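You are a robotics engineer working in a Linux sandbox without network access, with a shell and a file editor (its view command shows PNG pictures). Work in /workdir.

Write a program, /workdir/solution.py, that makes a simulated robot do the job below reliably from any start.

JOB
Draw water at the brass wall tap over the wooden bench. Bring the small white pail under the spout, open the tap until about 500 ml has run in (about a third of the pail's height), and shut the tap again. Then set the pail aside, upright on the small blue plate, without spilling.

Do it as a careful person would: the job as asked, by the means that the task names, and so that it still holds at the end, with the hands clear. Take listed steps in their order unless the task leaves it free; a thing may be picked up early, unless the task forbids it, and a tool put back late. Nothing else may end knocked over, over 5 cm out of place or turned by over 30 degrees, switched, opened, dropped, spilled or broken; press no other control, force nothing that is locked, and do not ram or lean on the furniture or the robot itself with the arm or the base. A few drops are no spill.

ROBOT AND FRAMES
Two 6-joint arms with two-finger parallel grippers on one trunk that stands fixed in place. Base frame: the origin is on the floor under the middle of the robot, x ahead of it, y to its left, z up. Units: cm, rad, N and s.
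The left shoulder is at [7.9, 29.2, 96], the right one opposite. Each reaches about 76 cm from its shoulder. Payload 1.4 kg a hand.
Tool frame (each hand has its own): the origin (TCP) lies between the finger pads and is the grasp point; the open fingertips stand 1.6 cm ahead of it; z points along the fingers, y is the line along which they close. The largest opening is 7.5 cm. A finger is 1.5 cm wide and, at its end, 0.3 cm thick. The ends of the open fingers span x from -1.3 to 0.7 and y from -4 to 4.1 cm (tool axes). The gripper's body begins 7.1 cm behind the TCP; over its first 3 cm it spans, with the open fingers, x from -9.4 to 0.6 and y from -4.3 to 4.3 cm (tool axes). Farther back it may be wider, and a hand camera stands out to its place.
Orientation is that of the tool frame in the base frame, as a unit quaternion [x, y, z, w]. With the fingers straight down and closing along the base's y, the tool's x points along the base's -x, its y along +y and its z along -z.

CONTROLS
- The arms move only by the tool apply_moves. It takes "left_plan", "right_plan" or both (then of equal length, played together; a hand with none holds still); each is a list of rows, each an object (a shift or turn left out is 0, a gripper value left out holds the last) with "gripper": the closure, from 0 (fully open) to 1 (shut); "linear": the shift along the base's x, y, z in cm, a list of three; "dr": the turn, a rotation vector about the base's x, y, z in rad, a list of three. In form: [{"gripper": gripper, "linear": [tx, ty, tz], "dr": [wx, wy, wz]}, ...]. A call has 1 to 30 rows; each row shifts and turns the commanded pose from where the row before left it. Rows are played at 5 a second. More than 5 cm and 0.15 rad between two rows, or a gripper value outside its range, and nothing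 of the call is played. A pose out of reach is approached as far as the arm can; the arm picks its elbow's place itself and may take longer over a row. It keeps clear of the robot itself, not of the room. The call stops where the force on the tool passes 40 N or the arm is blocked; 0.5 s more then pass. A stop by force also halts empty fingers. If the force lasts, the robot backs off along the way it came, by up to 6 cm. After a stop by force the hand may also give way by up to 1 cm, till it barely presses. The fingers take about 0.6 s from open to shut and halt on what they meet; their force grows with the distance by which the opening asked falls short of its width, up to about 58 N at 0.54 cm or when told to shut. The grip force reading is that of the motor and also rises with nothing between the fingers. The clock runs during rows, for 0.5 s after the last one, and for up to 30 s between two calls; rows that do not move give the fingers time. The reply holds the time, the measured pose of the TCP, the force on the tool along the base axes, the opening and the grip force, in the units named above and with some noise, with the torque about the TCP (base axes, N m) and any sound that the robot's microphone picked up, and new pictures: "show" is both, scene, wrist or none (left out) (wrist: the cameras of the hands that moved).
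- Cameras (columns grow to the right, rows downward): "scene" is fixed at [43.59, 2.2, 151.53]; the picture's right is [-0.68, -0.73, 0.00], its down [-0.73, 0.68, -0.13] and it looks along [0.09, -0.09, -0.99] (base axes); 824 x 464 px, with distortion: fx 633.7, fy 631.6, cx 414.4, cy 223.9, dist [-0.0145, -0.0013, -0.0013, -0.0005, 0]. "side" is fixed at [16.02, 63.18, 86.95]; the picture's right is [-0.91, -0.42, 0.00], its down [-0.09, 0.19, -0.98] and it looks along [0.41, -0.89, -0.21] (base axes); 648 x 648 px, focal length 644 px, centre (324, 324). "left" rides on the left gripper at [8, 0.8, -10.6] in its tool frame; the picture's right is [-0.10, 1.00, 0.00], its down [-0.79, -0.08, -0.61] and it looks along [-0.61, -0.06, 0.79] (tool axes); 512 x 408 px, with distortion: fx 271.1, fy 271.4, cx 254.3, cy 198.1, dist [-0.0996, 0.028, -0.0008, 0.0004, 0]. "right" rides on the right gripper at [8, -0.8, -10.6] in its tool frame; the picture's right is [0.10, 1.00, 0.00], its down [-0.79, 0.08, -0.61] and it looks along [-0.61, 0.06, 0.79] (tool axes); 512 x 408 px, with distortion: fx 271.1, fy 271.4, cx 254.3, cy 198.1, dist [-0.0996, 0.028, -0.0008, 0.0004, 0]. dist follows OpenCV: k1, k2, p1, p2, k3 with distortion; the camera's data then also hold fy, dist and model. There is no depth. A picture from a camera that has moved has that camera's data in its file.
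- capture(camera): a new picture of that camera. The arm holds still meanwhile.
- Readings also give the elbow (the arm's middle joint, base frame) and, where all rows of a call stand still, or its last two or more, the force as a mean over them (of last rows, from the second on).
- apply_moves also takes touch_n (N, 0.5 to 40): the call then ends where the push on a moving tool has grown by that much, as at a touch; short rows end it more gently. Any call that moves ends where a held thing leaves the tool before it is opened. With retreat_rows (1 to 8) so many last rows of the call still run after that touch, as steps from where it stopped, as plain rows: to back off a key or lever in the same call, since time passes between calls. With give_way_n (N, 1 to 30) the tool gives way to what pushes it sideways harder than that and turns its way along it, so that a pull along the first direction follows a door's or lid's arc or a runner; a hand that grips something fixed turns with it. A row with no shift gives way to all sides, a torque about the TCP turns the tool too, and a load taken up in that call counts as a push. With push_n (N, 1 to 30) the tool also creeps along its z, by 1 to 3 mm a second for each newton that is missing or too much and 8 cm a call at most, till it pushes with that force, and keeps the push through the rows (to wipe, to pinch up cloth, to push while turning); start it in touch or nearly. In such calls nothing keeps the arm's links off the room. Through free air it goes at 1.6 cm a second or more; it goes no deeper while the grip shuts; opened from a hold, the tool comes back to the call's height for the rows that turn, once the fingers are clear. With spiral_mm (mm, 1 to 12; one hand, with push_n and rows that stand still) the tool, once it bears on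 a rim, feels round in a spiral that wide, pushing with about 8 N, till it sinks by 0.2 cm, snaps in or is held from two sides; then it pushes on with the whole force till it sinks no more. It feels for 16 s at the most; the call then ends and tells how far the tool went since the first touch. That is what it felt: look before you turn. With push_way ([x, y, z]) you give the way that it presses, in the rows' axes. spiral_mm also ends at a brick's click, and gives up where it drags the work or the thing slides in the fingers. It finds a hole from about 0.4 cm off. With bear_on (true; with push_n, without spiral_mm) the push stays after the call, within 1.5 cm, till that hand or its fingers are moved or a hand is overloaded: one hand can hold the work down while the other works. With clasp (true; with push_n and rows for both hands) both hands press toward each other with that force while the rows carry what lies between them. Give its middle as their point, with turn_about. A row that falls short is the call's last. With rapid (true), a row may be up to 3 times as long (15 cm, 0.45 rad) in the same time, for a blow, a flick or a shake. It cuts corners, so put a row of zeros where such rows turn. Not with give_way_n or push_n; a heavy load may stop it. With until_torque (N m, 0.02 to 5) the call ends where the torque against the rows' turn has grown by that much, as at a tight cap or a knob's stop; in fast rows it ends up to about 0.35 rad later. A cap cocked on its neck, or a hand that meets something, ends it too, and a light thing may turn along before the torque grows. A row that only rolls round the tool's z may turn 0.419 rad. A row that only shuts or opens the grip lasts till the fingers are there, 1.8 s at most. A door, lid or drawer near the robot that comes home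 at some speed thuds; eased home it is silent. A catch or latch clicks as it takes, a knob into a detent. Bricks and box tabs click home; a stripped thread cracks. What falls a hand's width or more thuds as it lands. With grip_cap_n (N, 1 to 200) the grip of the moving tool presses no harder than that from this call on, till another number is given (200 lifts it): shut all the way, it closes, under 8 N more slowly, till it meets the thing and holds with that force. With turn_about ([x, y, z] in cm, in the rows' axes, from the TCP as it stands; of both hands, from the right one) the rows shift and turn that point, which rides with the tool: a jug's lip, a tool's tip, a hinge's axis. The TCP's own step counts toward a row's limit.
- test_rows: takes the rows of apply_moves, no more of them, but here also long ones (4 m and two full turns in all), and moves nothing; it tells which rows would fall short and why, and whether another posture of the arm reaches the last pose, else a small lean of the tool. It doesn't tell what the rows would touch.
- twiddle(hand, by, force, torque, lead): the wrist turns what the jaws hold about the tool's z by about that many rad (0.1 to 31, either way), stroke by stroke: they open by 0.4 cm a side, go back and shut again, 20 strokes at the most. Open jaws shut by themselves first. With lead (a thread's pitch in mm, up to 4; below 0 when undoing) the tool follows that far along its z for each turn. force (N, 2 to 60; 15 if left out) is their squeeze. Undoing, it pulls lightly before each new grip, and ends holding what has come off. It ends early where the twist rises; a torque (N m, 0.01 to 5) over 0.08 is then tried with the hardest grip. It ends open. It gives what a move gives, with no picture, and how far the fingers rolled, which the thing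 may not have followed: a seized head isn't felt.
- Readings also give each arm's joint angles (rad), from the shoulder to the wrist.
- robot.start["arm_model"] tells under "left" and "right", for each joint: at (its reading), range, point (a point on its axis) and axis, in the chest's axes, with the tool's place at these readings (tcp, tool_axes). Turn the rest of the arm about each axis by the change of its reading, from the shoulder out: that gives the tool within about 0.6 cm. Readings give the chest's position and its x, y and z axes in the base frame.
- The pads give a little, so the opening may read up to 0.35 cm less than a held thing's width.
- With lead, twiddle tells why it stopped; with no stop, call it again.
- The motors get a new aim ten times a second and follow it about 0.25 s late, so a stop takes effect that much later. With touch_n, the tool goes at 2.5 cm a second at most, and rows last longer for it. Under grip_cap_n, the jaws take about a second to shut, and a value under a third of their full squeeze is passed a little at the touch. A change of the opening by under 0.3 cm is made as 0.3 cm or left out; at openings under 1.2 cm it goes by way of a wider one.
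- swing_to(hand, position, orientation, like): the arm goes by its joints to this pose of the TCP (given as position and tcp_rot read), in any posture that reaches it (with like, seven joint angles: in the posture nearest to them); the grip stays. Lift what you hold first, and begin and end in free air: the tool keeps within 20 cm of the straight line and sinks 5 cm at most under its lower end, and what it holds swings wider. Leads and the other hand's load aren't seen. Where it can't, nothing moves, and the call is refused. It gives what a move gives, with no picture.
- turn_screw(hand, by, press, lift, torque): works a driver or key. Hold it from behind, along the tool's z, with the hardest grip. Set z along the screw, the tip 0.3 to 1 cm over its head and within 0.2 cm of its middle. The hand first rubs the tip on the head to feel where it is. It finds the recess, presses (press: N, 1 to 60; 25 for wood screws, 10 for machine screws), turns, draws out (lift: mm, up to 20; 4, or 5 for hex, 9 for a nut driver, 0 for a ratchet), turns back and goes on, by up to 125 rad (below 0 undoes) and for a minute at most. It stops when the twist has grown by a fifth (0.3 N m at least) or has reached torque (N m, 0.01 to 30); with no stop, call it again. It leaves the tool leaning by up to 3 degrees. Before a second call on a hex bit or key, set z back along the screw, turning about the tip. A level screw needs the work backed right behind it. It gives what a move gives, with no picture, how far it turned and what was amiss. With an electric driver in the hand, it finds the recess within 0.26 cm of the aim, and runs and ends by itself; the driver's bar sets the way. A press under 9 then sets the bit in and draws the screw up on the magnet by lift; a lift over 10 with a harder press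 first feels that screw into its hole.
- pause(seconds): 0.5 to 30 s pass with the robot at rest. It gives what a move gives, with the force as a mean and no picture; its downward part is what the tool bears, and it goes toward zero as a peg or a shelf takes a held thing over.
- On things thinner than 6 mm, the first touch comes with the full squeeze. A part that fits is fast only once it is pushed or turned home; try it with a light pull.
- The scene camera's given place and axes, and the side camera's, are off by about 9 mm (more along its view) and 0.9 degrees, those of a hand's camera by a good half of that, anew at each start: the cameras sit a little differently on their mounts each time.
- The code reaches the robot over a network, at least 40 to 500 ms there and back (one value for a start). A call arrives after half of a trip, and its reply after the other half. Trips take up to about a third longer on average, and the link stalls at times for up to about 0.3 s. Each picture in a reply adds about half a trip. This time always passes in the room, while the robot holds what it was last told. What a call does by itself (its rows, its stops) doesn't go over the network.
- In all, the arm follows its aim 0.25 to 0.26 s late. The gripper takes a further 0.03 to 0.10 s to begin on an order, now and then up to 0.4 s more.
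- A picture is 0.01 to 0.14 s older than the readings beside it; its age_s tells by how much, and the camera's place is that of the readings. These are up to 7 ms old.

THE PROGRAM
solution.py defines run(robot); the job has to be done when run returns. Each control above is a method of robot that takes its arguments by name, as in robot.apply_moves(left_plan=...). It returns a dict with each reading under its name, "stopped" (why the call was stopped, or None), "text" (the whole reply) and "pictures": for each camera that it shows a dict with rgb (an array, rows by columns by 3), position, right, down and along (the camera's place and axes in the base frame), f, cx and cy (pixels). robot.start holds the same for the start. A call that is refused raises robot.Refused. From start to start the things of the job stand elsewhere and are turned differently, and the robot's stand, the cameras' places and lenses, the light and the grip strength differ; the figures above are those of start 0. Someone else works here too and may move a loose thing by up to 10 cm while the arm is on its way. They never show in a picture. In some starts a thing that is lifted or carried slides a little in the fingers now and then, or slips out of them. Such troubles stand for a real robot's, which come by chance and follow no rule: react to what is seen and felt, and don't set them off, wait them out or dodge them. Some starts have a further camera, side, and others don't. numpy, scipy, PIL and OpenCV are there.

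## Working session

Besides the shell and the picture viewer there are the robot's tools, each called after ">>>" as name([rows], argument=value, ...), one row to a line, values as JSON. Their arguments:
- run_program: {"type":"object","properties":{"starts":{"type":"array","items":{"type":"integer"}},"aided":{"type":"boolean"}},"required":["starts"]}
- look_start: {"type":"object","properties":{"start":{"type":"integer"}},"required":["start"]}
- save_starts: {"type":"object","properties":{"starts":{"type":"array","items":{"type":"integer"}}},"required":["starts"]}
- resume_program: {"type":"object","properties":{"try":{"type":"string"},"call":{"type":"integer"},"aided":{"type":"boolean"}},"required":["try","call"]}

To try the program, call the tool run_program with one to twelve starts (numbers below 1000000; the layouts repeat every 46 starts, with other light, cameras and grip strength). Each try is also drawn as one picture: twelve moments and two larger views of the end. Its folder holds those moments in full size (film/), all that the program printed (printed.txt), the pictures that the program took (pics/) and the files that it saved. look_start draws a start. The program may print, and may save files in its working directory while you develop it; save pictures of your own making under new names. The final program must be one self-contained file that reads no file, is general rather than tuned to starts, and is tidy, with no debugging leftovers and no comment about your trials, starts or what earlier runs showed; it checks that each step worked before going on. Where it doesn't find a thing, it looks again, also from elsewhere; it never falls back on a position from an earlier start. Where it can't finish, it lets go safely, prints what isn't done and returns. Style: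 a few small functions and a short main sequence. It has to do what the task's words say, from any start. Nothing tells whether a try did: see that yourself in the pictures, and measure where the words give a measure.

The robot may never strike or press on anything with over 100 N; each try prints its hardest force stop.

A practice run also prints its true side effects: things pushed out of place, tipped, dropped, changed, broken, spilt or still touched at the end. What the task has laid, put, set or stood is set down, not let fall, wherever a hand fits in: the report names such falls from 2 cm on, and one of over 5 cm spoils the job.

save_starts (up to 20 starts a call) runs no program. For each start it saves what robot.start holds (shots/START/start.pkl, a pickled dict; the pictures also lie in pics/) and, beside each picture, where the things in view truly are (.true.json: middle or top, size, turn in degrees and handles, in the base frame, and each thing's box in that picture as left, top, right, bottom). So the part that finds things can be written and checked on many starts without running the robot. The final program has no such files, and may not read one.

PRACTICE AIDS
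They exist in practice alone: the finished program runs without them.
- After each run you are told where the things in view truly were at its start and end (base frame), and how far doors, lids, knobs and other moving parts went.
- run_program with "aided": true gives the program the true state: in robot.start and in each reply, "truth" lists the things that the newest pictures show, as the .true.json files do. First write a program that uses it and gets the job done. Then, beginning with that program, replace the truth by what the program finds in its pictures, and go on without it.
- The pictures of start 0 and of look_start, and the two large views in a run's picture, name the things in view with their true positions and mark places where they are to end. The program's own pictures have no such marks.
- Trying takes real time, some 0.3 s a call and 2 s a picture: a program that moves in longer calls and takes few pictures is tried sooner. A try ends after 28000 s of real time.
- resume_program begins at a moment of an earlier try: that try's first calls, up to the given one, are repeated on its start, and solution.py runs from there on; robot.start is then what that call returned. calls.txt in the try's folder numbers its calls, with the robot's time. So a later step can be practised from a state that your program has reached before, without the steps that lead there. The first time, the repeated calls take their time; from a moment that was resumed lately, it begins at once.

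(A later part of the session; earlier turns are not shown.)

```bash
cd /workdir && cat > sh.sh <<'E'
#!/bin/bash
# sh.sh run from to : compact log lines for calls in a range
awk -v a=$2 -v b=$3 '{n=($1=="LOOK"||$1=="TEXT"||$1=="HEAD")?$2:$1; if(n+0>0)c=n+0; if(c>=a&&c<=b)print}' runs/$1*/log.txt | grep -v " watch<\| rest<" | sed -E 's/ +/ /g; s/\[ /[/g; s/ \]/]/g; s/ tips None//; s/anchor \[[^]]*\] //' | cut -c1-${4:-200}
E
chmod +x sh.sh; ./sh.sh 016_start2 20 110
```

```text
 20 r t38.6 take<fetch to [42.77 -35.24 61.34] err [0.22 -0.4 0.17] [-0.1 -0.6 0.] F [-2.3, 0.7, 3.7] M [-0.06, 0.01, -0.05] w 5.99 el 2.114
LOOK 21 right t39.5 take<fetch {'tap': 0.45, 'plate': 0.0, 'pail': 0.84} fix [-0.26 -1.18 1.43] [-0.97 -3.58 -0.65] tips [0.19 0.24 -0.2]
 head -0.4 (true 0.0) pail [41.95 -28.55 52.4] lean 1.2 true [42.2, -28.6, 52.0] 0
 22 r t43.2 take<fetch to [46.79 -33.14 55.15] err [0.01 0.06 0.06] [-0. 0.2 0.] F [-1.2, -2.2, 4.6] M [0.01, 0.09, 0.08] w 5.99 el 1.97
 23 r grip 0 -> 1.03 56.5
 24 r t45.8 hold<take<fetch to [46.63 -32.98 56.04] err [-0.59 0.05 -0.94] [-0.3 0.4 0.2] F [0.0, 0.0, -4.0] M [-0.05, -0.1, -0.01] w 1.03 el 1.986
 25 r t47.1 hold<take<fetch to [46.63 -32.98 56.04] err [-0.01 0.02 -0.01] [-0.2 0.2 0.3] F [0.4, -0.7, -5.0] M [-0.09, -0.09, 0.04] w 1.03 el 1.993
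LOOK 27 left t52.5 hold<take<fetch {'tap': 0.0, 'plate': 0.0, 'pail': 0.62} fix [-0.7 -0.42 0.86] [-2.17 -0.06 -1.37]
 pail [43.13 -27.71 52.49] lean 6.4 true [43.1, -27.8, 53.4] 4
 28 r t55.0 hold<take<fetch to [45.01 -33.4 57.64] err [-0.27 0.08 -0.02] [0.9 1.1 -0.6] F [1.4, 0.1, -2.4] M [-0.01, 0.11, -0.07] w 1.03 el 2.145
LOOK 30 left t57.3 hold<take<fetch {'tap': 0.0, 'plate': 0.0, 'pail': 0.64} fix [-0.77 -0.46 0.84] [-2.17 0.21 -1.34]
 pail [41.91 -28.24 53.58] lean 0.5 true [41.6, -28.2, 54.5] 1
 32 r t64.9 carry<fetch to [42.25 -28.75 57.6] err [0.43 -0.43 0.28] [-0.1 -0.6 -0.6] F [0.1, -0.6, -0.7] M [-0.01, 0.04, -0.06] w 1.03 el 2.21
 33 r t67.6 carry<fetch to [40.17 -23.01 57.6] err [0.23 0.03 0.25] [-0.3 -0.5 0.2] F [1.2, -0.4, -0.2] M [-0.06, 0.01, -0.02] w 1.03 el 2.246
 34 r t69.9 carry<fetch to [39.05 -17.21 57.6] err [0.16 0.1 0.2] [0.5 -0.4 0.5] F [0.0, -1.3, 0.8] M [-0.06, -0.09, 0.02] w 1.03 el 2.227
LOOK 36 left t74.3 fetch {'tap': 0.9, 'plate': 0.32, 'pail': 0.76} fix [-1.59 -1.41 0.53] [-2.45 -3.29 -1.25]
 head -0.9 (true 0.0) plate [42.87 4.73] true [42.6, 4.6, 46.2] pail [34.63 -15.66 53.61] lean 4.8 true [33.7, -14.9, 54.4] 2
 37 r t77.5 set_down<fetch to [38.93 -17.28 54.83] err [0.43 0.27 0.39] [0.6 -1.2 0.5] F [-2.0, -1.1, -0.4] M [-0.03, -0.1, -0.04] w 1.03 el 2.124
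LOOK 39 left t79.7 set_down<fetch {'tap': 0.53, 'plate': 0.35, 'pail': 0.73} fix [-1.38 -1.08 0.62] [-2.55 -3.15 -2.19]
 head -1.0 (true 0.0) plate [42.99 4.86] true [42.6, 4.6, 46.2] pail [34.65 -15.31 51.23] lean 1.4 true [33.7, -14.6, 52.1] 1
 40 r grip 4 -> 4.02 0.0
 41 r t83.8 let_go<set_down<fetch to [36.46 -20.83 62.79] err [-0.61 -0.1 -0.62] [-0.8 1.4 -0.4] F [-0.4, 2.2, -4.6] M [-0.04, -0.05, -0.06] w 4.02 el 2.45
 42 r grip 7.5 -> 7.51 0.1
 45 l grip 6 -> 5.99 0.1
 46 l t93.4 take<fetch to [40.34 -8.58 65.13] err [0.36 -0.52 0.4] [-0.2 -0.4 -0.3] F [1.9, -2.7, -0.5] M [0.07, 0.04, -0.05] w 5.99 el 1.492
LOOK 47 left t94.3 take<fetch {'tap': 0.41, 'plate': 0.0, 'pail': 0.42} fix [-1.2 -1.15 0.83] [-1.67 -4.08 -1.33] tips [-1.15 0.55 0.71]
 
TROUBLE the pail is not where it was
 48 l grip 4 -> 4.0 0.0
 49 l t99.3 let_go<clear to [38.74 -6.1 74.3] err [-0.09 0.23 -0.99] [0.4 0.6 0.4] F [2.5, -3.6, -2.4] M [-0.06, -0.04, 0.01] w 4.0 el 1.749
 50 l grip 7.5 -> 7.51 0.0
LOOK 53 right t107.7 survey<_run_code {'tap': 0.9, 'plate': 0.87, 'pail': 0.93} fix [-0.04 0.06 1.26] [0.72 -1.92 -0.75]
 head -1.1 (true 0.0) plate [42.59 4.47] true [42.6, 4.6, 46.2] pail [33.46 -14.33 51.95] lean 1.2 true [33.6, -14.6, 52.0] 0
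 55 l grip 6 -> 5.99 0.0
 56 l t116.3 take<fetch to [39.71 -7.5 65.68] err [0.29 0.36 0.52] [0.1 -0.7 0.7] F [-2.0, 2.1, 2.7] M [0.03, 0.01, 0.08] w 5.99 el 1.621
LOOK 57 left t117.2 take<fetch {'tap': 0.8, 'plate': 0.0, 'pail': 0.99} fix [0.18 -1.28 0.89] [-2.1 -4.63 -1.13] tips [-1.17 0.54 0.68]
 head -1.0 (true 0.0) pail [34.14 -15.22 51.6] lean 1.3 true [33.6, -14.6, 52.0] 0
 58 l t120.2 take<fetch to [38.13 -8.72 61.15] err [-0.01 -0.06 0.03] [-0.5 0.1 -1.1] F [-2.2, 3.8, 3.2] M [0.03, 0.03, -0.02] w 5.99 el 1.534
LOOK 59 left t121.1 take<fetch {'tap': 0.21, 'plate': 0.0, 'pail': 0.86} fix [0.11 -1.33 0.77] [-2.04 -4.45 -1.5] tips [-1.17 0.52 0.7]
 pail [33.94 -15.28 51.65] lean 1.8 true [33.6, -14.6, 52.0] 0
 60 l t124.9 take<fetch to [40.35 -12.42 54.59] err [0.06 -0.05 0.15] [0.5 0. 0.4] F [-2.5, 2.3, 5.2] M [0.07, 0.02, 0.01] w 5.99 el 1.377
 61 l grip 0 -> 0.81 56.7
 62 l t127.7 hold<take<fetch to [40.24 -12.52 56.3] err [-0.53 0.73 -1.6] [1.5 -0. 0.1] F [3.5, -3.6, -8.0] M [0.08, -0.13, -0.03] w 0.81 el 1.417
 63 l t129.2 hold<take<fetch to [40.24 -12.52 56.3] err [-0.3 0.25 -0.4] [0.7 1. 0.3] F [3.6, -3.6, -8.8] M [-0.01, -0.13, -0.01] w 0.81 el 1.426
LOOK 65 right t132.4 hold<take<fetch {'tap': 0.2, 'plate': 0.32, 'pail': 0.83} fix [0.06 0.12 0.93] [0.9 -1.56 -0.81]
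 plate [42.32 4.5] true [42.6, 4.6, 46.2] pail [33.6 -15.07 53.8] lean 2.4 true [33.6, -15.5, 53.6] 4
 67 l t138.7 carry<fill to [42.91 -3.95 58.08] err [-0.07 -0.3 0.27] [-0.3 0.4 -0.3] F [2.8, -2.8, -7.4] M [0.01, -0.05, 0.05] w 0.81 el 1.679
 68 l t141.6 carry<fill to [47.09 2.6 58.16] err [-0.32 -0.15 -0.03] [-0. -0.3 -0.2] F [-0.1, 0.0, -3.4] M [0.01, -0.15, -0.05] w 0.81 el 1.7
 69 l t144.7 carry<fill to [50.62 6.71 59.21] err [0.01 -0.18 0.07] [-0.4 -0.3 -0.] F [0.2, -0.6, -2.3] M [-0.02, -0.09, -0.07] w 0.81 el 1.454
 70 l t145.8 hold<fill to [50.62 6.71 59.21] err [0.19 -0.14 0.2] [-0.1 0.1 0.] F [0.0, -0.1, -3.5] M [0.0, -0.11, 0.0] w 0.81 el 1.436
LOOK 72 right t149.4 hold<fill {'tap': 0.92, 'plate': 0.29, 'pail': 0.68} fix [-0.2 0.25 0.81] [0.65 -2.63 -0.92]
 head -0.7 (true 0.0) pail [46.25 3.17 56.39] lean 15.5 true [45.4, 2.3, 57.1] 17
 73 l t151.2 hold<fill to [49.74 6.09 60.18] err [0.23 0.24 -0.17] [0.1 -0. -0.2] F [5.5, -1.9, -7.1] M [0.02, -0.06, -0.08] w 0.81 el 1.485
LOOK 75 right t153.3 hold<fill {'tap': 0.91, 'plate': 0.31, 'pail': 0.74} fix [-0.05 0.12 0.99] [0.97 -2. -0.58]
 head -0.7 (true 0.0) plate [42.74 4.73] true [42.6, 4.6, 46.2] pail [45.14 3.09 57.09] lean 16.5 true [44.7, 2.3, 57.6] 18
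 77 l t160.8 carry<fill to [54.78 1.71 58.89] err [0.47 -0.04 1.04] [0.7 -0.8 0.1] F [-2.4, 1.3, 2.2] M [0.11, -0.06, -0.03] w 0.78 el 1.374
 78 l t162.1 carry<fill to [54.78 1.71 58.89] err [-0.02 -0.15 0.15] [-0.3 -0.3 0.2] F [-0.2, 0.7, 0.2] M [0.1, -0.04, 0.0] w 0.78 el 1.374
 79 l t163.2 hold<fill to [54.78 1.71 58.89] err [-0.09 0.03 -0.09] [0. 0. 0.3] F [-2.9, 2.5, 2.7] M [0.07, -0.04, -0.01] w 0.78 el 1.368
LOOK 81 right t166.8 hold<fill {'tap': 0.93, 'plate': 0.43, 'pail': 0.67} fix [-0.7 -0.11 1.19] [0.9 -2.69 -0.91]
 head -0.4 (true 0.0) plate [42.79 4.68] true [42.6, 4.6, 46.2] pail [50.69 -3.49 56.8] lean 2.0 true [50.6, -3.5, 56.5] 2
 82 l t168.8 hold<fill to [55.42 2.54 58.] err [-0.1 -0.22 0.04] [-0.8 0.1 -0.2] F [-2.4, -0.5, -0.1] M [-0.07, -0.09, 0.09] w 0.78 el 1.321
LOOK 84 right t170.8 hold<fill {'tap': 0.93, 'plate': 0.4, 'pail': 0.62} fix [-0.84 -0.22 1.17] [0.82 -3.04 -0.68]
 head 0.0 (true 0.0) plate [42.79 4.57] true [42.6, 4.6, 46.2] pail [51.35 -2.82 55.68] lean 1.1 true [51.1, -2.9, 55.6] 2
 85 l t174.5 hold<fill to [56.52 1.59 59.03] err [0.23 -0.03 -0.12] [1.1 0.6 -0.5] F [-0.1, -0.1, 2.9] M [0.14, 0.02, 0.03] w 0.78 el 1.407
LOOK 87 right t176.6 hold<fill {'tap': 0.92, 'plate': 0.62, 'pail': 0.68} fix [-0.86 -0.19 1.09] [1. -3.08 -0.43]
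 head 0.3 (true 0.0) plate [42.9 4.64] true [42.6, 4.6, 46.2] pail [53.09 -4.13 57.43] lean 16.3 true [53.0, -4.1, 57.0] 14
 88 r grip 4.5 -> 4.51 0.0
 89 r t181.8 draw<fill to [49.93 -5.87 75.17] err [0.06 -0.11 -0.09] [0. 0.7 0.4] F [-1.5, -2.1, 3.7] M [-0.06, 0.06, 0.02] w 4.51 el 2.11
LOOK 90 right t182.7 draw<fill {'tap': 0.71, 'plate': 0.0, 'pail': 0.07} fix [0.32 -0.33 0.84] [-0.39 -3.53 -0.6] tips [0.15 0.23 -0.2]
 head 0.4 (true 0.0) 
 91 r t185.0 draw<fill to [52.24 -5.3 73.86] err [0.02 0.49 0.5] [0.5 -0.9 0.1] F [-2.1, -1.8, 2.9] M [0.06, -0.03, -0.01] w 4.51 el 1.99
LOOK 92 right t185.9 draw<fill {'tap': 0.63, 'plate': 0.0, 'pail': 0.05} fix [0.21 -0.27 1.06] [-0.43 -2.84 -0.04] tips [0.16 0.24 -0.17]
 head 0.4 (true 0.0) 
 93 r t188.7 draw<fill to [55.94 -5.38 73.34] err [0.02 -0.11 -0.08] [0.3 -0.5 -0.5] F [-3.4, -1.3, 2.7] M [0.06, -0.06, -0.02] w 4.51 el 1.834
 94 r grip 0 -> 1.03 57.0
 95 r t192.9 draw<fill to [56.75 -7.66 73.06] err [0.25 0.2 -0.1] [0.2 0.1 -2.4] F [1.9, 5.3, -0.7] M [0.02, 0.28, -0.44] w 1.03 el 1.864
 HEAD 96 193.8 42.4
 98 r t203.8 draw<fill to [55.93 -3.6 73.06] err [-0.19 -1.16 0.11] [-2.2 0.5 2.5] F [-7.7, -8.7, 4.8] M [0.22, -0.35, 0.91] w 1.05 el 1.78
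 HEAD 99 204.7 -0.0
 100 r t206.1 draw<fill to [55.89 -5.16 73.06] err [0. 0.11 0.04] [-0.8 0. -1.7] F [-2.0, -0.5, 2.8] M [-0.22, 0.11, 0.0] w 1.03 el 1.808
 101 r grip 4 -> 4.02 0.0
 102 r t209.5 let_go<draw<fill to [50.24 -4.56 78.96] err [0.01 -0.22 -0.86] [0.3 0.4 0.4] F [0.2, 0.2, -0.2] M [-0.01, -0.01, 0.05] w 4.02 el 2.096
 103 r grip 7.5 -> 7.51 0.0
LOOK 105 right t215.0 fill {'tap': 0.93, 'plate': 0.5, 'pail': 0.7} fix [-0.56 0.18 1.1] [0.61 -2.55 -0.3]
 head 0.6 (true -0.0) plate [42.83 4.56] true [42.7, 4.6, 46.2] pail [52.12 -3.15 55.49] lean 13.7 true [51.9, -3.1, 55.3] 12
 106 l t217.3 hold<fill to [56.41 1.59 58.91] err [-0.74 0.69 -1.44] [1.8 2.6 -0.] F [0.3, 0.5, -2.0] M [0.32, 0.05, -0.06] w 0.84 el 1.426
 107 l t218.9 hold<fill to [56.41 1.59 58.91] err [-0.26 0.28 -0.71] [0.7 0.6 -0.] F [1.4, -0.3, -5.7] M [0.34, 0.04, -0.01] w 0.84 el 1.424
 108 l t220.2 hold<fill to [56.41 1.59 58.91] err [-0.31 0.11 -0.6] [0.4 0.3 -0.1] F [2.1, -1.1, -6.4] M [0.36, -0.01, -0.02] w 0.84 el 1.428
 109 l t221.5 hold<fill to [56.41 1.59 58.91] err [-0.25 0.1 -0.55] [0.4 0.3 -0.] F [0.9, 0.3, -8.2] M [0.31, -0.07, -0.01] w 0.84 el 1.428
```

```bash
cd /workdir && ./sh.sh 016_start2 110 175 230
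```

```text
LOOK 111 right t223.7 hold<fill {'tap': 0.94, 'plate': 0.47, 'pail': 0.71} fix [-0.83 0.12 1.17] [0.58 -2.93 -0.37]
 head 0.6 (true -0.0) plate [42.91 4.5] true [42.6, 4.6, 46.2] pail [52.67 -3.74 56.69] lean 17.6 true [52.5, -3.7, 56.3] 15
 112 r grip 4.5 -> 4.51 0.1
 113 r t228.8 draw<fill to [49.9 -6.12 74.99] err [0.06 -0.19 0.08] [-0.2 0.5 0.1] F [-1.5, -1.2, 2.9] M [0.0, 0.12, 0.05] w 4.51 el 2.122
LOOK 114 right t229.7 draw<fill {'tap': 0.71, 'plate': 0.0, 'pail': 0.08} fix [0.3 -0.34 0.85] [-0.19 -3.62 -0.62] tips [0.16 0.21 -0.18]
 head 0.3 (true -0.0) 
 115 r t232.1 draw<fill to [52.25 -5.3 73.85] err [-0.09 0.41 0.34] [0.4 -0.8 0.2] F [-2.8, -1.8, 3.8] M [0.03, -0.02, -0.04] w 4.51 el 1.993
LOOK 116 right t233.0 draw<fill {'tap': 0.63, 'plate': 0.0, 'pail': 0.06} fix [0.11 -0.26 0.96] [-0.35 -3.34 -0.15] tips [0.17 0.22 -0.18]
 head 0.4 (true -0.0) 
 117 r t236.0 draw<fill to [56.04 -5.38 73.44] err [0.13 -0.03 -0.02] [0.5 -0. -0.5] F [-3.6, -2.0, 3.1] M [0.07, -0.07, -0.07] w 4.51 el 1.824
 118 r grip 0 -> 1.03 56.4
 119 r t240.0 draw<fill to [57.1 -7.42 73.48] err [0.25 0.25 -0.1] [-0.2 -0.3 -2.1] F [2.3, 5.7, 0.4] M [-0.02, 0.17, -0.46] w 1.0 el 1.848
 HEAD 120 240.9 43.3
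 122 r t250.8 draw<fill to [56.37 -3.66 73.48] err [-0.21 -1.13 0.12] [-1.8 0.6 2.8] F [-5.8, -6.9, 4.6] M [0.26, -0.27, 1.07] w 1.05 el 1.77
 HEAD 123 251.7 -0.0
 124 r t253.1 draw<fill to [56.33 -5.18 73.48] err [-0.1 0.23 0.08] [-1.1 -0.1 -1.6] F [-1.7, -2.1, 4.5] M [-0.24, 0.29, 0.29] w 1.0 el 1.792
 125 r grip 4 -> 4.02 0.1
 126 r t256.6 let_go<draw<fill to [50.57 -4.58 79.4] err [0.03 -0.12 -1.19] [0.1 0.7 0.2] F [4.0, 1.4, -3.1] M [0.03, -0.02, 0.05] w 4.02 el 2.072
 127 r grip 7.5 -> 7.51 0.0
LOOK 129 right t262.5 fill {'tap': 0.95, 'plate': 0.53, 'pail': 0.72} fix [-0.56 0.08 1.01] [1.13 -2.64 -0.49]
 head 0.5 (true -0.0) plate [42.99 4.84] true [42.7, 4.6, 46.2] pail [52.19 -3.21 55.8] lean 15.1 true [52.0, -3.2, 55.4] 13
 130 l t264.8 hold<fill to [56.48 1.39 58.83] err [-0.68 0.6 -1.13] [1.9 1.6 0.4] F [-5.8, 3.3, -1.1] M [0.49, -0.27, 0.01] w 0.84 el 1.424
 TEXT 131 stopped in row 3 (left hand): the arm was blocked; the commanded pose is now the measured one ['stops so far: 1', 'stopped in row 3 (left hand): the arm was blocked; the commanded pose is now the measured one']
 131 l t266.6 hold<fill to [56.48 1.39 58.83] err [-1.75 1.36 -2.97] [5.2 5.4 0.] F [1.1, -1.1, -2.2] M [0.37, 0.06, 0.07] w 0.84 el 1.407
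TROUBLE the left arm met something
 TEXT 132 None ['stops so far: 1']
 TEXT 133 None ['stops so far: 1']
LOOK 133 right t269.2 clear {'tap': 0.73, 'plate': 0.29, 'pail': 0.62} fix [-0.34 -0.19 0.53] [1.08 -3.27 -0.52]
 head 0.6 (true -0.0) pail [50.93 -3.08 54.38] lean 10.9 true [50.9, -2.6, 53.7] 9
 TEXT 134 None ['stops so far: 1']
 134 l t274.1 set_down<clear to [54.28 3.31 55.17] err [0.89 -0.81 1.06] [-3.9 -3.2 0.5] F [4.7, -4.7, -9.7] M [0.09, -0.09, 0.2] w 0.84 el 1.333
 TEXT 135 None ['stops so far: 1']
 TEXT 136 None ['stops so far: 1']
LOOK 136 right t276.1 set_down<clear {'tap': 0.69, 'plate': 0.46, 'pail': 0.64} fix [-0.48 0.27 0.42] [0.7 -3.37 -0.57]
 head 0.5 (true -0.0) plate [44.46 3.96] true [43.0, 4.2, 47.7] pail [51.61 -2.64 53.91] lean 5.8 true [51.0, -2.7, 53.9] 3
 TEXT 137 None ['stops so far: 1']
 137 l grip 4 -> 4.05 0.0
 TEXT 138 None ['stops so far: 1']
 138 l t280.3 let_go<set_down<clear to [51.24 4.31 64.25] err [0.1 0.12 0.09] [0.3 0.8 -0.3] F [2.2, -0.7, -2.5] M [0.02, 0.06, 0.03] w 4.05 el 1.803
 TEXT 139 None ['stops so far: 1']
 139 l grip 7.5 -> 7.51 0.1
 TEXT 140 None ['stops so far: 1']
 TEXT 141 None ['stops so far: 1']
 TEXT 142 None ['stops so far: 1']
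 TEXT 143 None ['stops so far: 1']
LOOK 143 right t289.5 survey<_run_code {'tap': 0.94, 'plate': 0.36, 'pail': 0.79} fix [-1.36 0.31 1.] [0.03 -3.61 -0.94]
 head 0.6 (true -0.0) plate [42.31 6.71] true [42.9, 3.4, 48.5] pail [52.81 -3.38 52.66] lean 3.3 true [52.5, -3.2, 52.6] 7
 TEXT 144 None ['stops so far: 1']
 TEXT 145 None ['stops so far: 1']
 145 l grip 6 -> 5.99 0.0
 TEXT 146 None ['stops so far: 1']
 146 l t297.7 take<fetch to [54.18 4.06 66.92] err [0.54 0.25 0.63] [-0.3 -0.5 0.8] F [-6.2, 3.8, 3.5] M [0.02, -0.02, 0.03] w 5.99 el 1.237
 TEXT 147 None ['stops so far: 1']
LOOK 147 left t298.6 take<fetch {'tap': 0.5, 'plate': 0.0, 'pail': 0.89} fix [-0.05 -0.64 1.33] [-1.5 -5.19 -0.94]
 head 0.7 (true -0.0) pail [52.94 -3.46 52.68] lean 5.8 true [52.5, -3.2, 52.6] 7
 TEXT 148 None ['stops so far: 1']
 148 l t301.6 take<fetch to [55.03 2.95 62.06] err [0.1 -0.13 0.17] [-0.4 -0. -0.4] F [0.0, 0.6, 1.5] M [0.0, 0.11, 0.02] w 5.99 el 0.909
 TEXT 149 None ['stops so far: 1']
LOOK 149 left t302.5 take<fetch {'tap': 0.33, 'plate': 0.0, 'pail': 0.89} fix [-0.07 -0.81 1.2] [-1.71 -4.98 -1.62]
 pail [52.65 -3.53 52.74] lean 5.9 true [52.5, -3.2, 52.6] 7
 TEXT 150 stopped in row 8 (left hand): the force on the tool passed its limit at 45 N (the readings are from after the stop); the commanded pose is now the measured one ['stops so far: 2, the hardest at 45 N', 'stopped in row 8 (
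 150 l t305.9 take<fetch to [58.07 1.12 55.36] err [-0.46 -0.09 3.91] [-2. 2.5 -3.3] F [10.2, -4.8, -7.2] M [-0.09, -0.04, -0.03] w 5.99 el 1.054
TROUBLE the left arm met something
 TEXT 151 None ['stops so far: 2, the hardest at 45 N']
 151 l grip 4 -> 4.0 0.1
 TEXT 152 None ['stops so far: 2, the hardest at 45 N']
 152 l t309.5 let_go<clear to [53.58 3.6 67.11] err [0.09 -0.03 -0.39] [-0. 0.4 0.3] F [4.8, -2.2, -4.2] M [0.0, 0.03, -0.02] w 4.0 el 1.524
 TEXT 153 None ['stops so far: 2, the hardest at 45 N']
 153 l grip 7.5 -> 7.51 0.1
 TEXT 154 None ['stops so far: 2, the hardest at 45 N']
 TEXT 155 None ['stops so far: 2, the hardest at 45 N']
 TEXT 156 None ['stops so far: 2, the hardest at 45 N']
LOOK 156 right t317.7 survey<_run_code {'tap': 0.93, 'plate': 0.36, 'pail': 0.86} fix [-1.49 0.29 1.15] [-0.22 -3.63 -1.5]
 head 0.8 (true -0.0) plate [42.24 6.62] true [42.9, 3.4, 48.5] pail [53.12 -3.17 52.29] lean 2.7 true [52.5, -3.2, 52.6] 7
 TEXT 157 None ['stops so far: 2, the hardest at 45 N']
 TEXT 158 None ['stops so far: 2, the hardest at 45 N']
 158 l grip 6 -> 5.99 0.1
 TEXT 159 None ['stops so far: 2, the hardest at 45 N']
 159 l t325.9 take<fetch to [55.16 3.95 66.02] err [0.18 0.08 0.81] [-0.3 -0.6 0.3] F [-8.3, 5.2, 4.4] M [-0.03, -0.06, -0.01] w 5.99 el 1.162
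 TEXT 160 None ['stops so far: 2, the hardest at 45 N']
LOOK 160 left t326.8 take<fetch {'tap': 0.49, 'plate': 0.0, 'pail': 0.87} fix [-0.04 -0.64 1.33] [-1.53 -5.23 -0.82]
 head 0.8 (true -0.0) pail [52.94 -3.47 52.67] lean 5.8 true [52.5, -3.2, 52.6] 7
 TEXT 161 stopped in row 4 (left hand): the force on the tool passed its limit at 40 N (the readings are from after the stop); the commanded pose is now the measured one ['stops so far: 3, the hardest at 45 N', 'stopped in row 4 (
 161 l t329.9 take<fetch to [55.01 2.91 62.04] err [0.27 0.36 1.89] [-1.6 -0.9 0.2] F [1.9, -1.1, 0.1] M [-0.36, -0.44, -0.02] w 5.99 el 1.011
TROUBLE the left arm met something
 TEXT 162 None ['stops so far: 3, the hardest at 45 N']
 162 l grip 4 -> 4.0 0.1
 TEXT 163 None ['stops so far: 3, the hardest at 45 N']
 163 l t333.5 let_go<clear to [52.47 4.78 72.96] err [-0.01 0.02 -0.75] [0.3 0.3 0.] F [8.4, -3.9, -4.0] M [-0.1, -0.06, -0.04] w 4.0 el 1.349
 TEXT 164 None ['stops so far: 3, the hardest at 45 N']
 164 l grip 7.5 -> 7.51 0.0
 TEXT 165 None ['stops so far: 3, the hardest at 45 N']
 TEXT 166 None ['stops so far: 3, the hardest at 45 N']
 TEXT 167 None ['stops so far: 3, the hardest at 45 N']
LOOK 167 right t341.3 survey<_run_code {'tap': 0.93, 'plate': 0.37, 'pail': 0.83} fix [-1.47 0.3 1.15] [-0.37 -3.72 -1.48]
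 head 0.9 (true -0.0) plate [42.28 6.59] true [42.9, 3.4, 48.5] pail [53.1 -3.17 52.28] lean 3.3 true [52.5, -3.2, 52.6] 7
 TEXT 168 None ['stops so far: 3, the hardest at 45 N']
 TEXT 169 None ['stops so far: 3, the hardest at 45 N']
 169 l grip 6 -> 5.99 0.1
 TEXT 170 None ['stops so far: 3, the hardest at 45 N']
 170 l t349.5 take<fetch to [55.18 3.74 65.94] err [0.19 0.2 0.45] [0.1 -0.3 0.3] F [-5.0, 2.6, 2.7] M [0.03, 0.02, 0.04] w 5.99 el 1.119
 TEXT 171 None ['stops so far: 3, the hardest at 45 N']
LOOK 171 left t350.4 take<fetch {'tap': 0.48, 'plate': 0.0, 'pail': 0.87} fix [0.02 -0.64 1.19] [-2.11 -5.33 -0.96]
 head 1.0 (true -0.0) pail [53.01 -3.62 52.65] lean 5.3 true [52.5, -3.2, 52.6] 7
 TEXT 172 None ['stops so far: 3, the hardest at 45 N']
 172 l t353.4 take<fetch to [54.99 2.84 62.09] err [-0.21 0.49 2.09] [0.2 1.9 -0.5] F [-22.5, 14.8, 16.2] M [-1.85, -2.14, -0.12] w 5.97 el 0.93
 TEXT 173 stopped in row 2 (left hand): the force on the tool passed its limit at 40 N (the readings are from after the stop); the commanded pose is now the measured one ['stops so far: 4, the hardest at 45 N', 'stopped in row 2 (
 173 l t354.4 take<fetch to [54.99 2.84 62.09] err [-0.96 0.66 2.01] [0.3 4. -2.1] F [-1.4, 1.2, 0.6] M [0.03, 0.04, -0.08] w 5.99 el 0.922
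TROUBLE the left arm met something
 TEXT 174 None ['stops so far: 4, the hardest at 45 N']
 174 l grip 4 -> 4.0 0.1
 TEXT 175 None ['stops so far: 4, the hardest at 45 N']
 175 l t358.1 let_go<clear to [52.17 5.02 73.44] err [0.09 -0.15 -0.92] [-0. -0.1 0.1] F [7.2, -3.0, -2.9] M [-0.03, 0.0, -0.03] w 4.0 el 1.248
```

View /workdir/runs/016_start2/film.png

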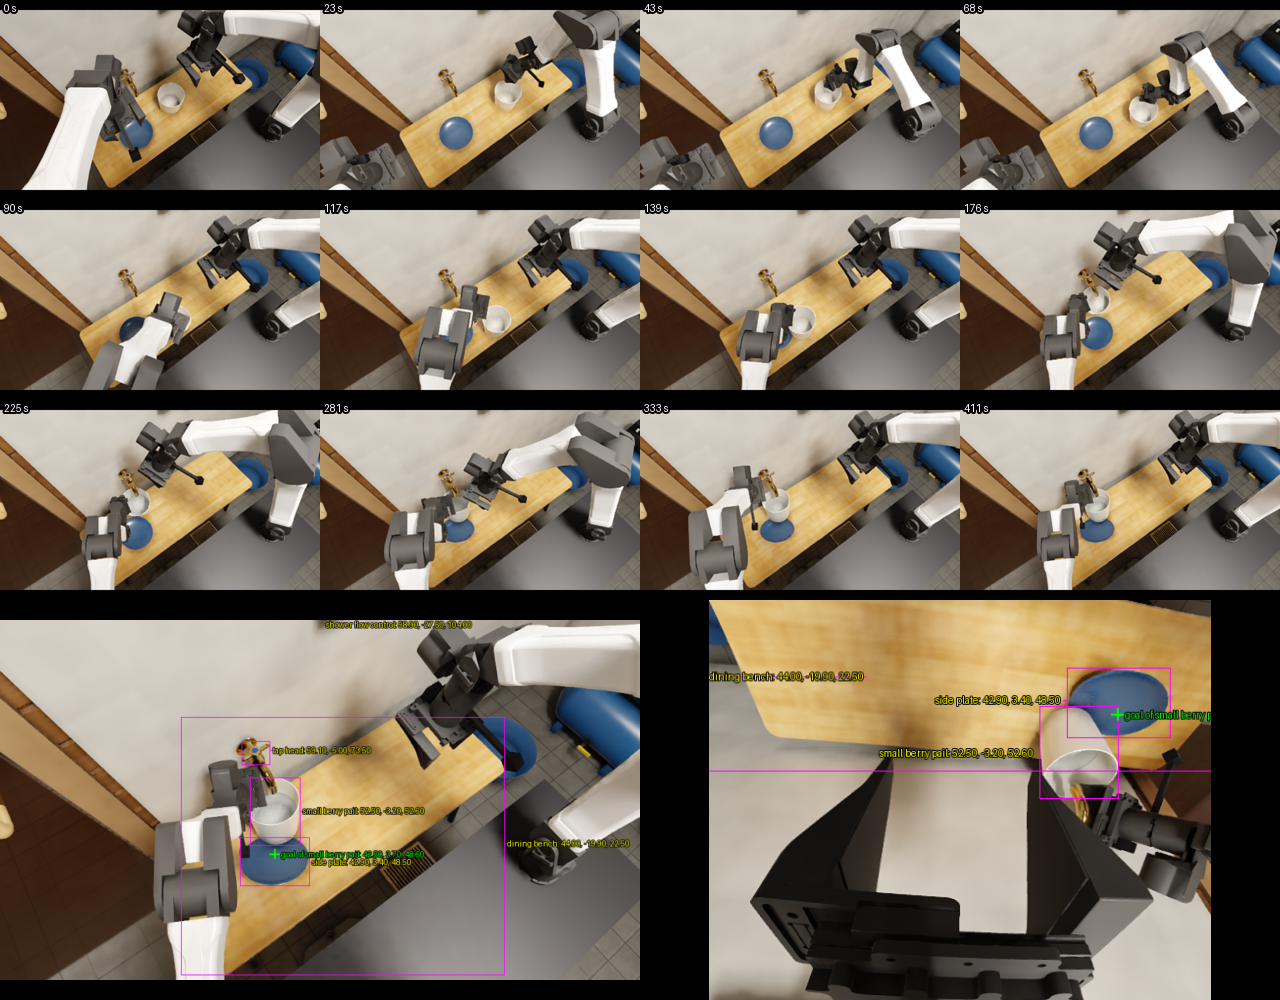

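```bash
cd /workdir && ls && cat p1.py
```

```text
Ds.pkl
L.pkl
dbg.py
ev.py
exp1.py
exphead.py
geo.py
kin.py
lay.py
mech.py
mont.py
p1.py
p2.py
pics
runs
rv.py
sh.sh
shots
solution.py
start0
t.py
tapfit.py
v
vt.py
z1.py
"""Draw about 500 ml at the wall tap into the pail, and stand the pail on the plate.

The left hand carries the pail by its rim; the right hand works the tap and lends its camera.
Lengths are in cm, angles in degrees, poses are 4x4 matrices in the base frame.
"""
from contextlib import suppress

import cv2
import numpy as np
from numpy.linalg import inv, norm
from scipy.ndimage import map_coordinates
from scipy.optimize import least_squares
from scipy.spatial.transform import Rotation

BENCH_Z, WELL_Z, PLATE_Z, TAP_Z = 45.0, 45.8, 47.3, 74.2    # bench top, plate well and rim, tap cross
PAIL_HEIGHT, RIM_RADIUS, BASE_RADIUS, PLATE_RADIUS = 14.0, 6.92, 5.6, 8.9
SPOUT = np.array([-4.9, 0.0, -11.6])                         # outlet, from the middle of the tap's cross
EDGE, RIDGE = ((-1, 1.0), (1, -1.0)), ((-2, -0.5), (0, 1.0), (2, -0.5))   # (offset, weight) across a line


class Trouble(Exception):
    """A step did not work."""


def frame(shift=(0, 0, 0), turn=(0, 0, 0)):
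    """The pose with this position and rotation vector."""
    pose = np.eye(4)
    pose[:3, :3], pose[:3, 3] = Rotation.from_rotvec(np.radians(turn)).as_matrix(), shift
    return pose


def turn_of(pose):
    return np.degrees(Rotation.from_matrix(pose[:3, :3]).as_rotvec())


def cylinder(a, b, radius, turns=False):
    """Points round both ends of a cylinder; the fourth column marks parts that turn with their thing."""
    axis = np.subtract(b, a) + [0, 0, 1e-9]
    across = np.linalg.svd([axis])[2][1:]
    angles = np.linspace(0, 2 * np.pi, 64, endpoint=False)
    ring = radius * np.c_[np.cos(angles), np.sin(angles)] @ across
    return np.c_[np.r_[ring + a, ring + b], np.full(128, turns)]


def tap_parts():
    bend = [(0, 0, -5.1), (-2.8, 0, -5.1), (-4.2, 0, -5.95), (-4.9, 0, -8.1), SPOUT]
    rods = np.array([(1, 0, 0), (0, 1, 0), (-1, 0, 0), (0, -1, 0)])
    return ([cylinder(a, b, 1.03) for a, b in zip(bend, bend[1:])]
            + [cylinder((0, 0, -4.9), (5.6, 0, -4.9), 1.2), cylinder((5.6, 0, -4.9), (5.8, 0, -4.9), 2.9)]
            + [cylinder((0, 0, a), (0, 0, b), r) for a, b, r in ((-6.5, -2.85, 1.5), (-3, 0, 0.95), (-0.9, 0.5, 1.2))]
            + [cylinder(a * rod, b * rod, r, True) for rod in rods for a, b, r in ((0, 3.45, 0.4), (3, 3.25, 0.58))])


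# ---------------------------------------------------------------- seeing

class Thing:
    """A shape to look for: its state (position, rotation vector) and how far each of these six may be off."""

    def __init__(self, name, parts, profile, state, doubt):
        self.name, self.parts, self.profile = name, parts, profile
        self.state, self.doubt = np.array(state, float), np.array(doubt, float)

    @property
    def at(self):
        return self.state[:3]

    def place(self, points, state):
        turned = Rotation.from_rotvec(np.radians(state[3:])).apply(points[:, :3])
        return state[:3] + np.where(points[:, 3:] > 0.5, turned, points[:, :3])


class View:
    """A picture, freed of distortion, with a map for each thing of how much its pixels look like that thing."""

    def __init__(self, picture, camera):
        self.camera = camera
        self.focal, self.centre = np.array([picture["f"], picture["fy"]]), np.array([picture["cx"], picture["cy"]])
        lens = np.r_[np.c_[np.diag(self.focal), self.centre], [[0, 0, 1]]]
        rgb = cv2.undistort(picture["rgb"].astype(np.float32), lens, np.array(picture["dist"], float))
        rgb = cv2.GaussianBlur(rgb, (0, 0), 0.7) + 20
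        rgb /= np.median(rgb[rgb[..., 2] >= np.percentile(rgb[..., 2], 85)], axis=0)
        log = np.log(rgb)
        self.light, warmth = log.mean(2), log[..., :2].mean(2) - log[..., 2]
        ridge = cv2.morphologyEx(rgb[..., 2], cv2.MORPH_TOPHAT, np.ones((9, 9)))
        brass = np.clip((warmth + 0.25 * np.minimum(self.light, 0)) / 0.4, 0, 1)
        self.cues = {"tap": np.where(self.light < -0.6, cv2.morphologyEx(brass, cv2.MORPH_CLOSE, np.ones((15, 15))), brass),
                     "plate": np.clip(0.5 - warmth / 0.6, 0, 1) * (cv2.erode(warmth, np.ones((9, 9))) < -0.15),
                     "pail": np.tanh(ridge / 0.12) * (self.light > -0.6),
                     "water": -self.light - warmth}

    def pixels(self, points, camera=None):
        camera = self.camera if camera is None else camera
        local = (points - camera[:3, 3]) @ camera[:3, :3]
        return local[..., :2] / np.maximum(local[..., 2:], 1) * self.focal + self.centre

    def response(self, name, profile, pixels, normals, width):
        """How well lines through these pixels, lying across these normals, match a profile."""
        cue = cv2.GaussianBlur(self.cues[name], (0, 0), width / 2)
        return sum(weight * map_coordinates(cue, np.moveaxis(pixels + offset * width * normals, -1, 0)[::-1],
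                                            order=1, mode="nearest") for offset, weight in profile)

    def outline(self, thing, state):
        """Points along a thing's silhouette, in its own frame, and their outward normals in the picture."""
        covered, points, normals = np.zeros(self.light.shape, np.float32), [], []
        for part in thing.parts:
            pixels = self.pixels(thing.place(part, state))
            hull = cv2.convexHull(pixels.astype(np.float32), returnPoints=False)[:, 0]
            cv2.fillConvexPoly(covered, pixels[hull].round().astype(np.int32), 1)
            hull = np.r_[hull, hull[0]]
            sides = np.diff(pixels[hull], axis=0)
            length = np.r_[0, np.cumsum(norm(sides, axis=1))]
            along = np.arange(0.1, length[-1], max(2.5, length[-1] / 150))
            points.append(np.transpose([np.interp(along, length, column) for column in part[hull].T]))
            sides = sides[np.searchsorted(length, along) - 1]
            normals.append(sides[:, ::-1] * [1, -1] / norm(sides, axis=1)[:, None])
        points, normals = np.vstack(points), np.vstack(normals)
        beside = self.pixels(thing.place(points, state)) + 2 * normals
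        free = map_coordinates(covered, beside.T[::-1], order=0) == 0
        return points[free], normals[free]

    def search(self, thing):
        """The state, on a grid round the expected one, at which a thing's outline matches best."""
        points, normals = self.outline(thing, thing.state)
        some = slice(None, None, max(1, len(points) // 60))
        distance = norm(thing.at - self.camera[:3, 3])
        step = max(0.5, distance / 70)
        shifts = np.stack(np.meshgrid(*[np.linspace(-reach, reach, int(2 * reach / step) | 1)
                                        for reach in thing.doubt[:3] + 3.5]), -1).reshape(-1, 1, 3)
        pixels = self.pixels(thing.place(points[some], thing.state) + shifts)
        score = self.response(thing.name, thing.profile, pixels, normals[some], 250 * step / distance).sum(1)
        return thing.state + np.r_[shifts[score.argmax(), 0], 0, 0, 0]

    def trace(self, thing, state, camera, reach):
        """Outline points whose line is found within reach pixels, and their share of the outline in the picture."""
        points, normals = self.outline(thing, state)
        pixels, offsets = self.pixels(thing.place(points, state), camera), np.arange(-reach, reach + 0.1, 0.2)
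        tried = pixels[:, None] + offsets[:, None] * normals[:, None]
        response = self.response(thing.name, thing.profile, tried, normals[:, None], 1.4)
        best = response.argmax(1)
        shown = np.all((pixels > 0) & (pixels < self.light.shape[::-1]), axis=1)
        found = shown & (response.max(1) > 0.15) & (best > 0) & (best < len(offsets) - 1)
        return (points[found], normals[found], tried[found, best[found]]), found.mean() / max(shown.mean(), 0.7)


def fit(view, camera, things, states, doubt):
    """Adjust the camera's pose and the things' states till the outlines lie on the picture's lines."""
    expected = np.r_[np.zeros(6), np.ravel([thing.state for thing in things])]
    doubt = np.r_[doubt, np.ravel([thing.doubt for thing in things])]
    values = np.ravel(states)

    def misfit(values, traces, slack):
        offset, *states = values.reshape(-1, 6)
        moved = camera @ frame(offset[:3], offset[3:])
        gaps = [((view.pixels(thing.place(points, state), moved) - pixels) * normals).sum(1)
                for thing, state, (points, normals, pixels) in zip(things, states, traces)]
        return np.r_[slack * np.arctan(np.concatenate(gaps) / slack) / 1.5, (values - expected) / doubt]

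    for reach in (11, 8, 5, 3, 2, 2):
        offset, *states = values.reshape(-1, 6)
        view.camera = camera @ frame(offset[:3], offset[3:])
        traces, shares = zip(*[view.trace(thing, state, view.camera, reach) for thing, state in zip(things, states)])
        values = least_squares(misfit, values, args=(traces, reach / 2), x_scale="jac", max_nfev=8).x
    view.traces = traces
    return values.reshape(-1, 6), shares[-1]


def recognise(view, things, doubt):
    """Find those things that the picture shows, and update their states and the view's camera."""
    camera, seen, states = view.camera, [], np.zeros((1, 6))
    view.shares = {}
    for thing in things:
        trial, share = fit(view, camera, seen + [thing], np.r_[states, [view.search(thing)]], doubt)
        view.shares[thing.name] = round(share, 2)
        if share > (0.3 if thing.name == "plate" else 0.45):
            seen, states = seen + [thing], trial
        view.camera = camera @ frame(states[0, :3], states[0, 3:])
    for thing, state in zip(seen, states[1:]):
        thing.state = state
    return seen
```

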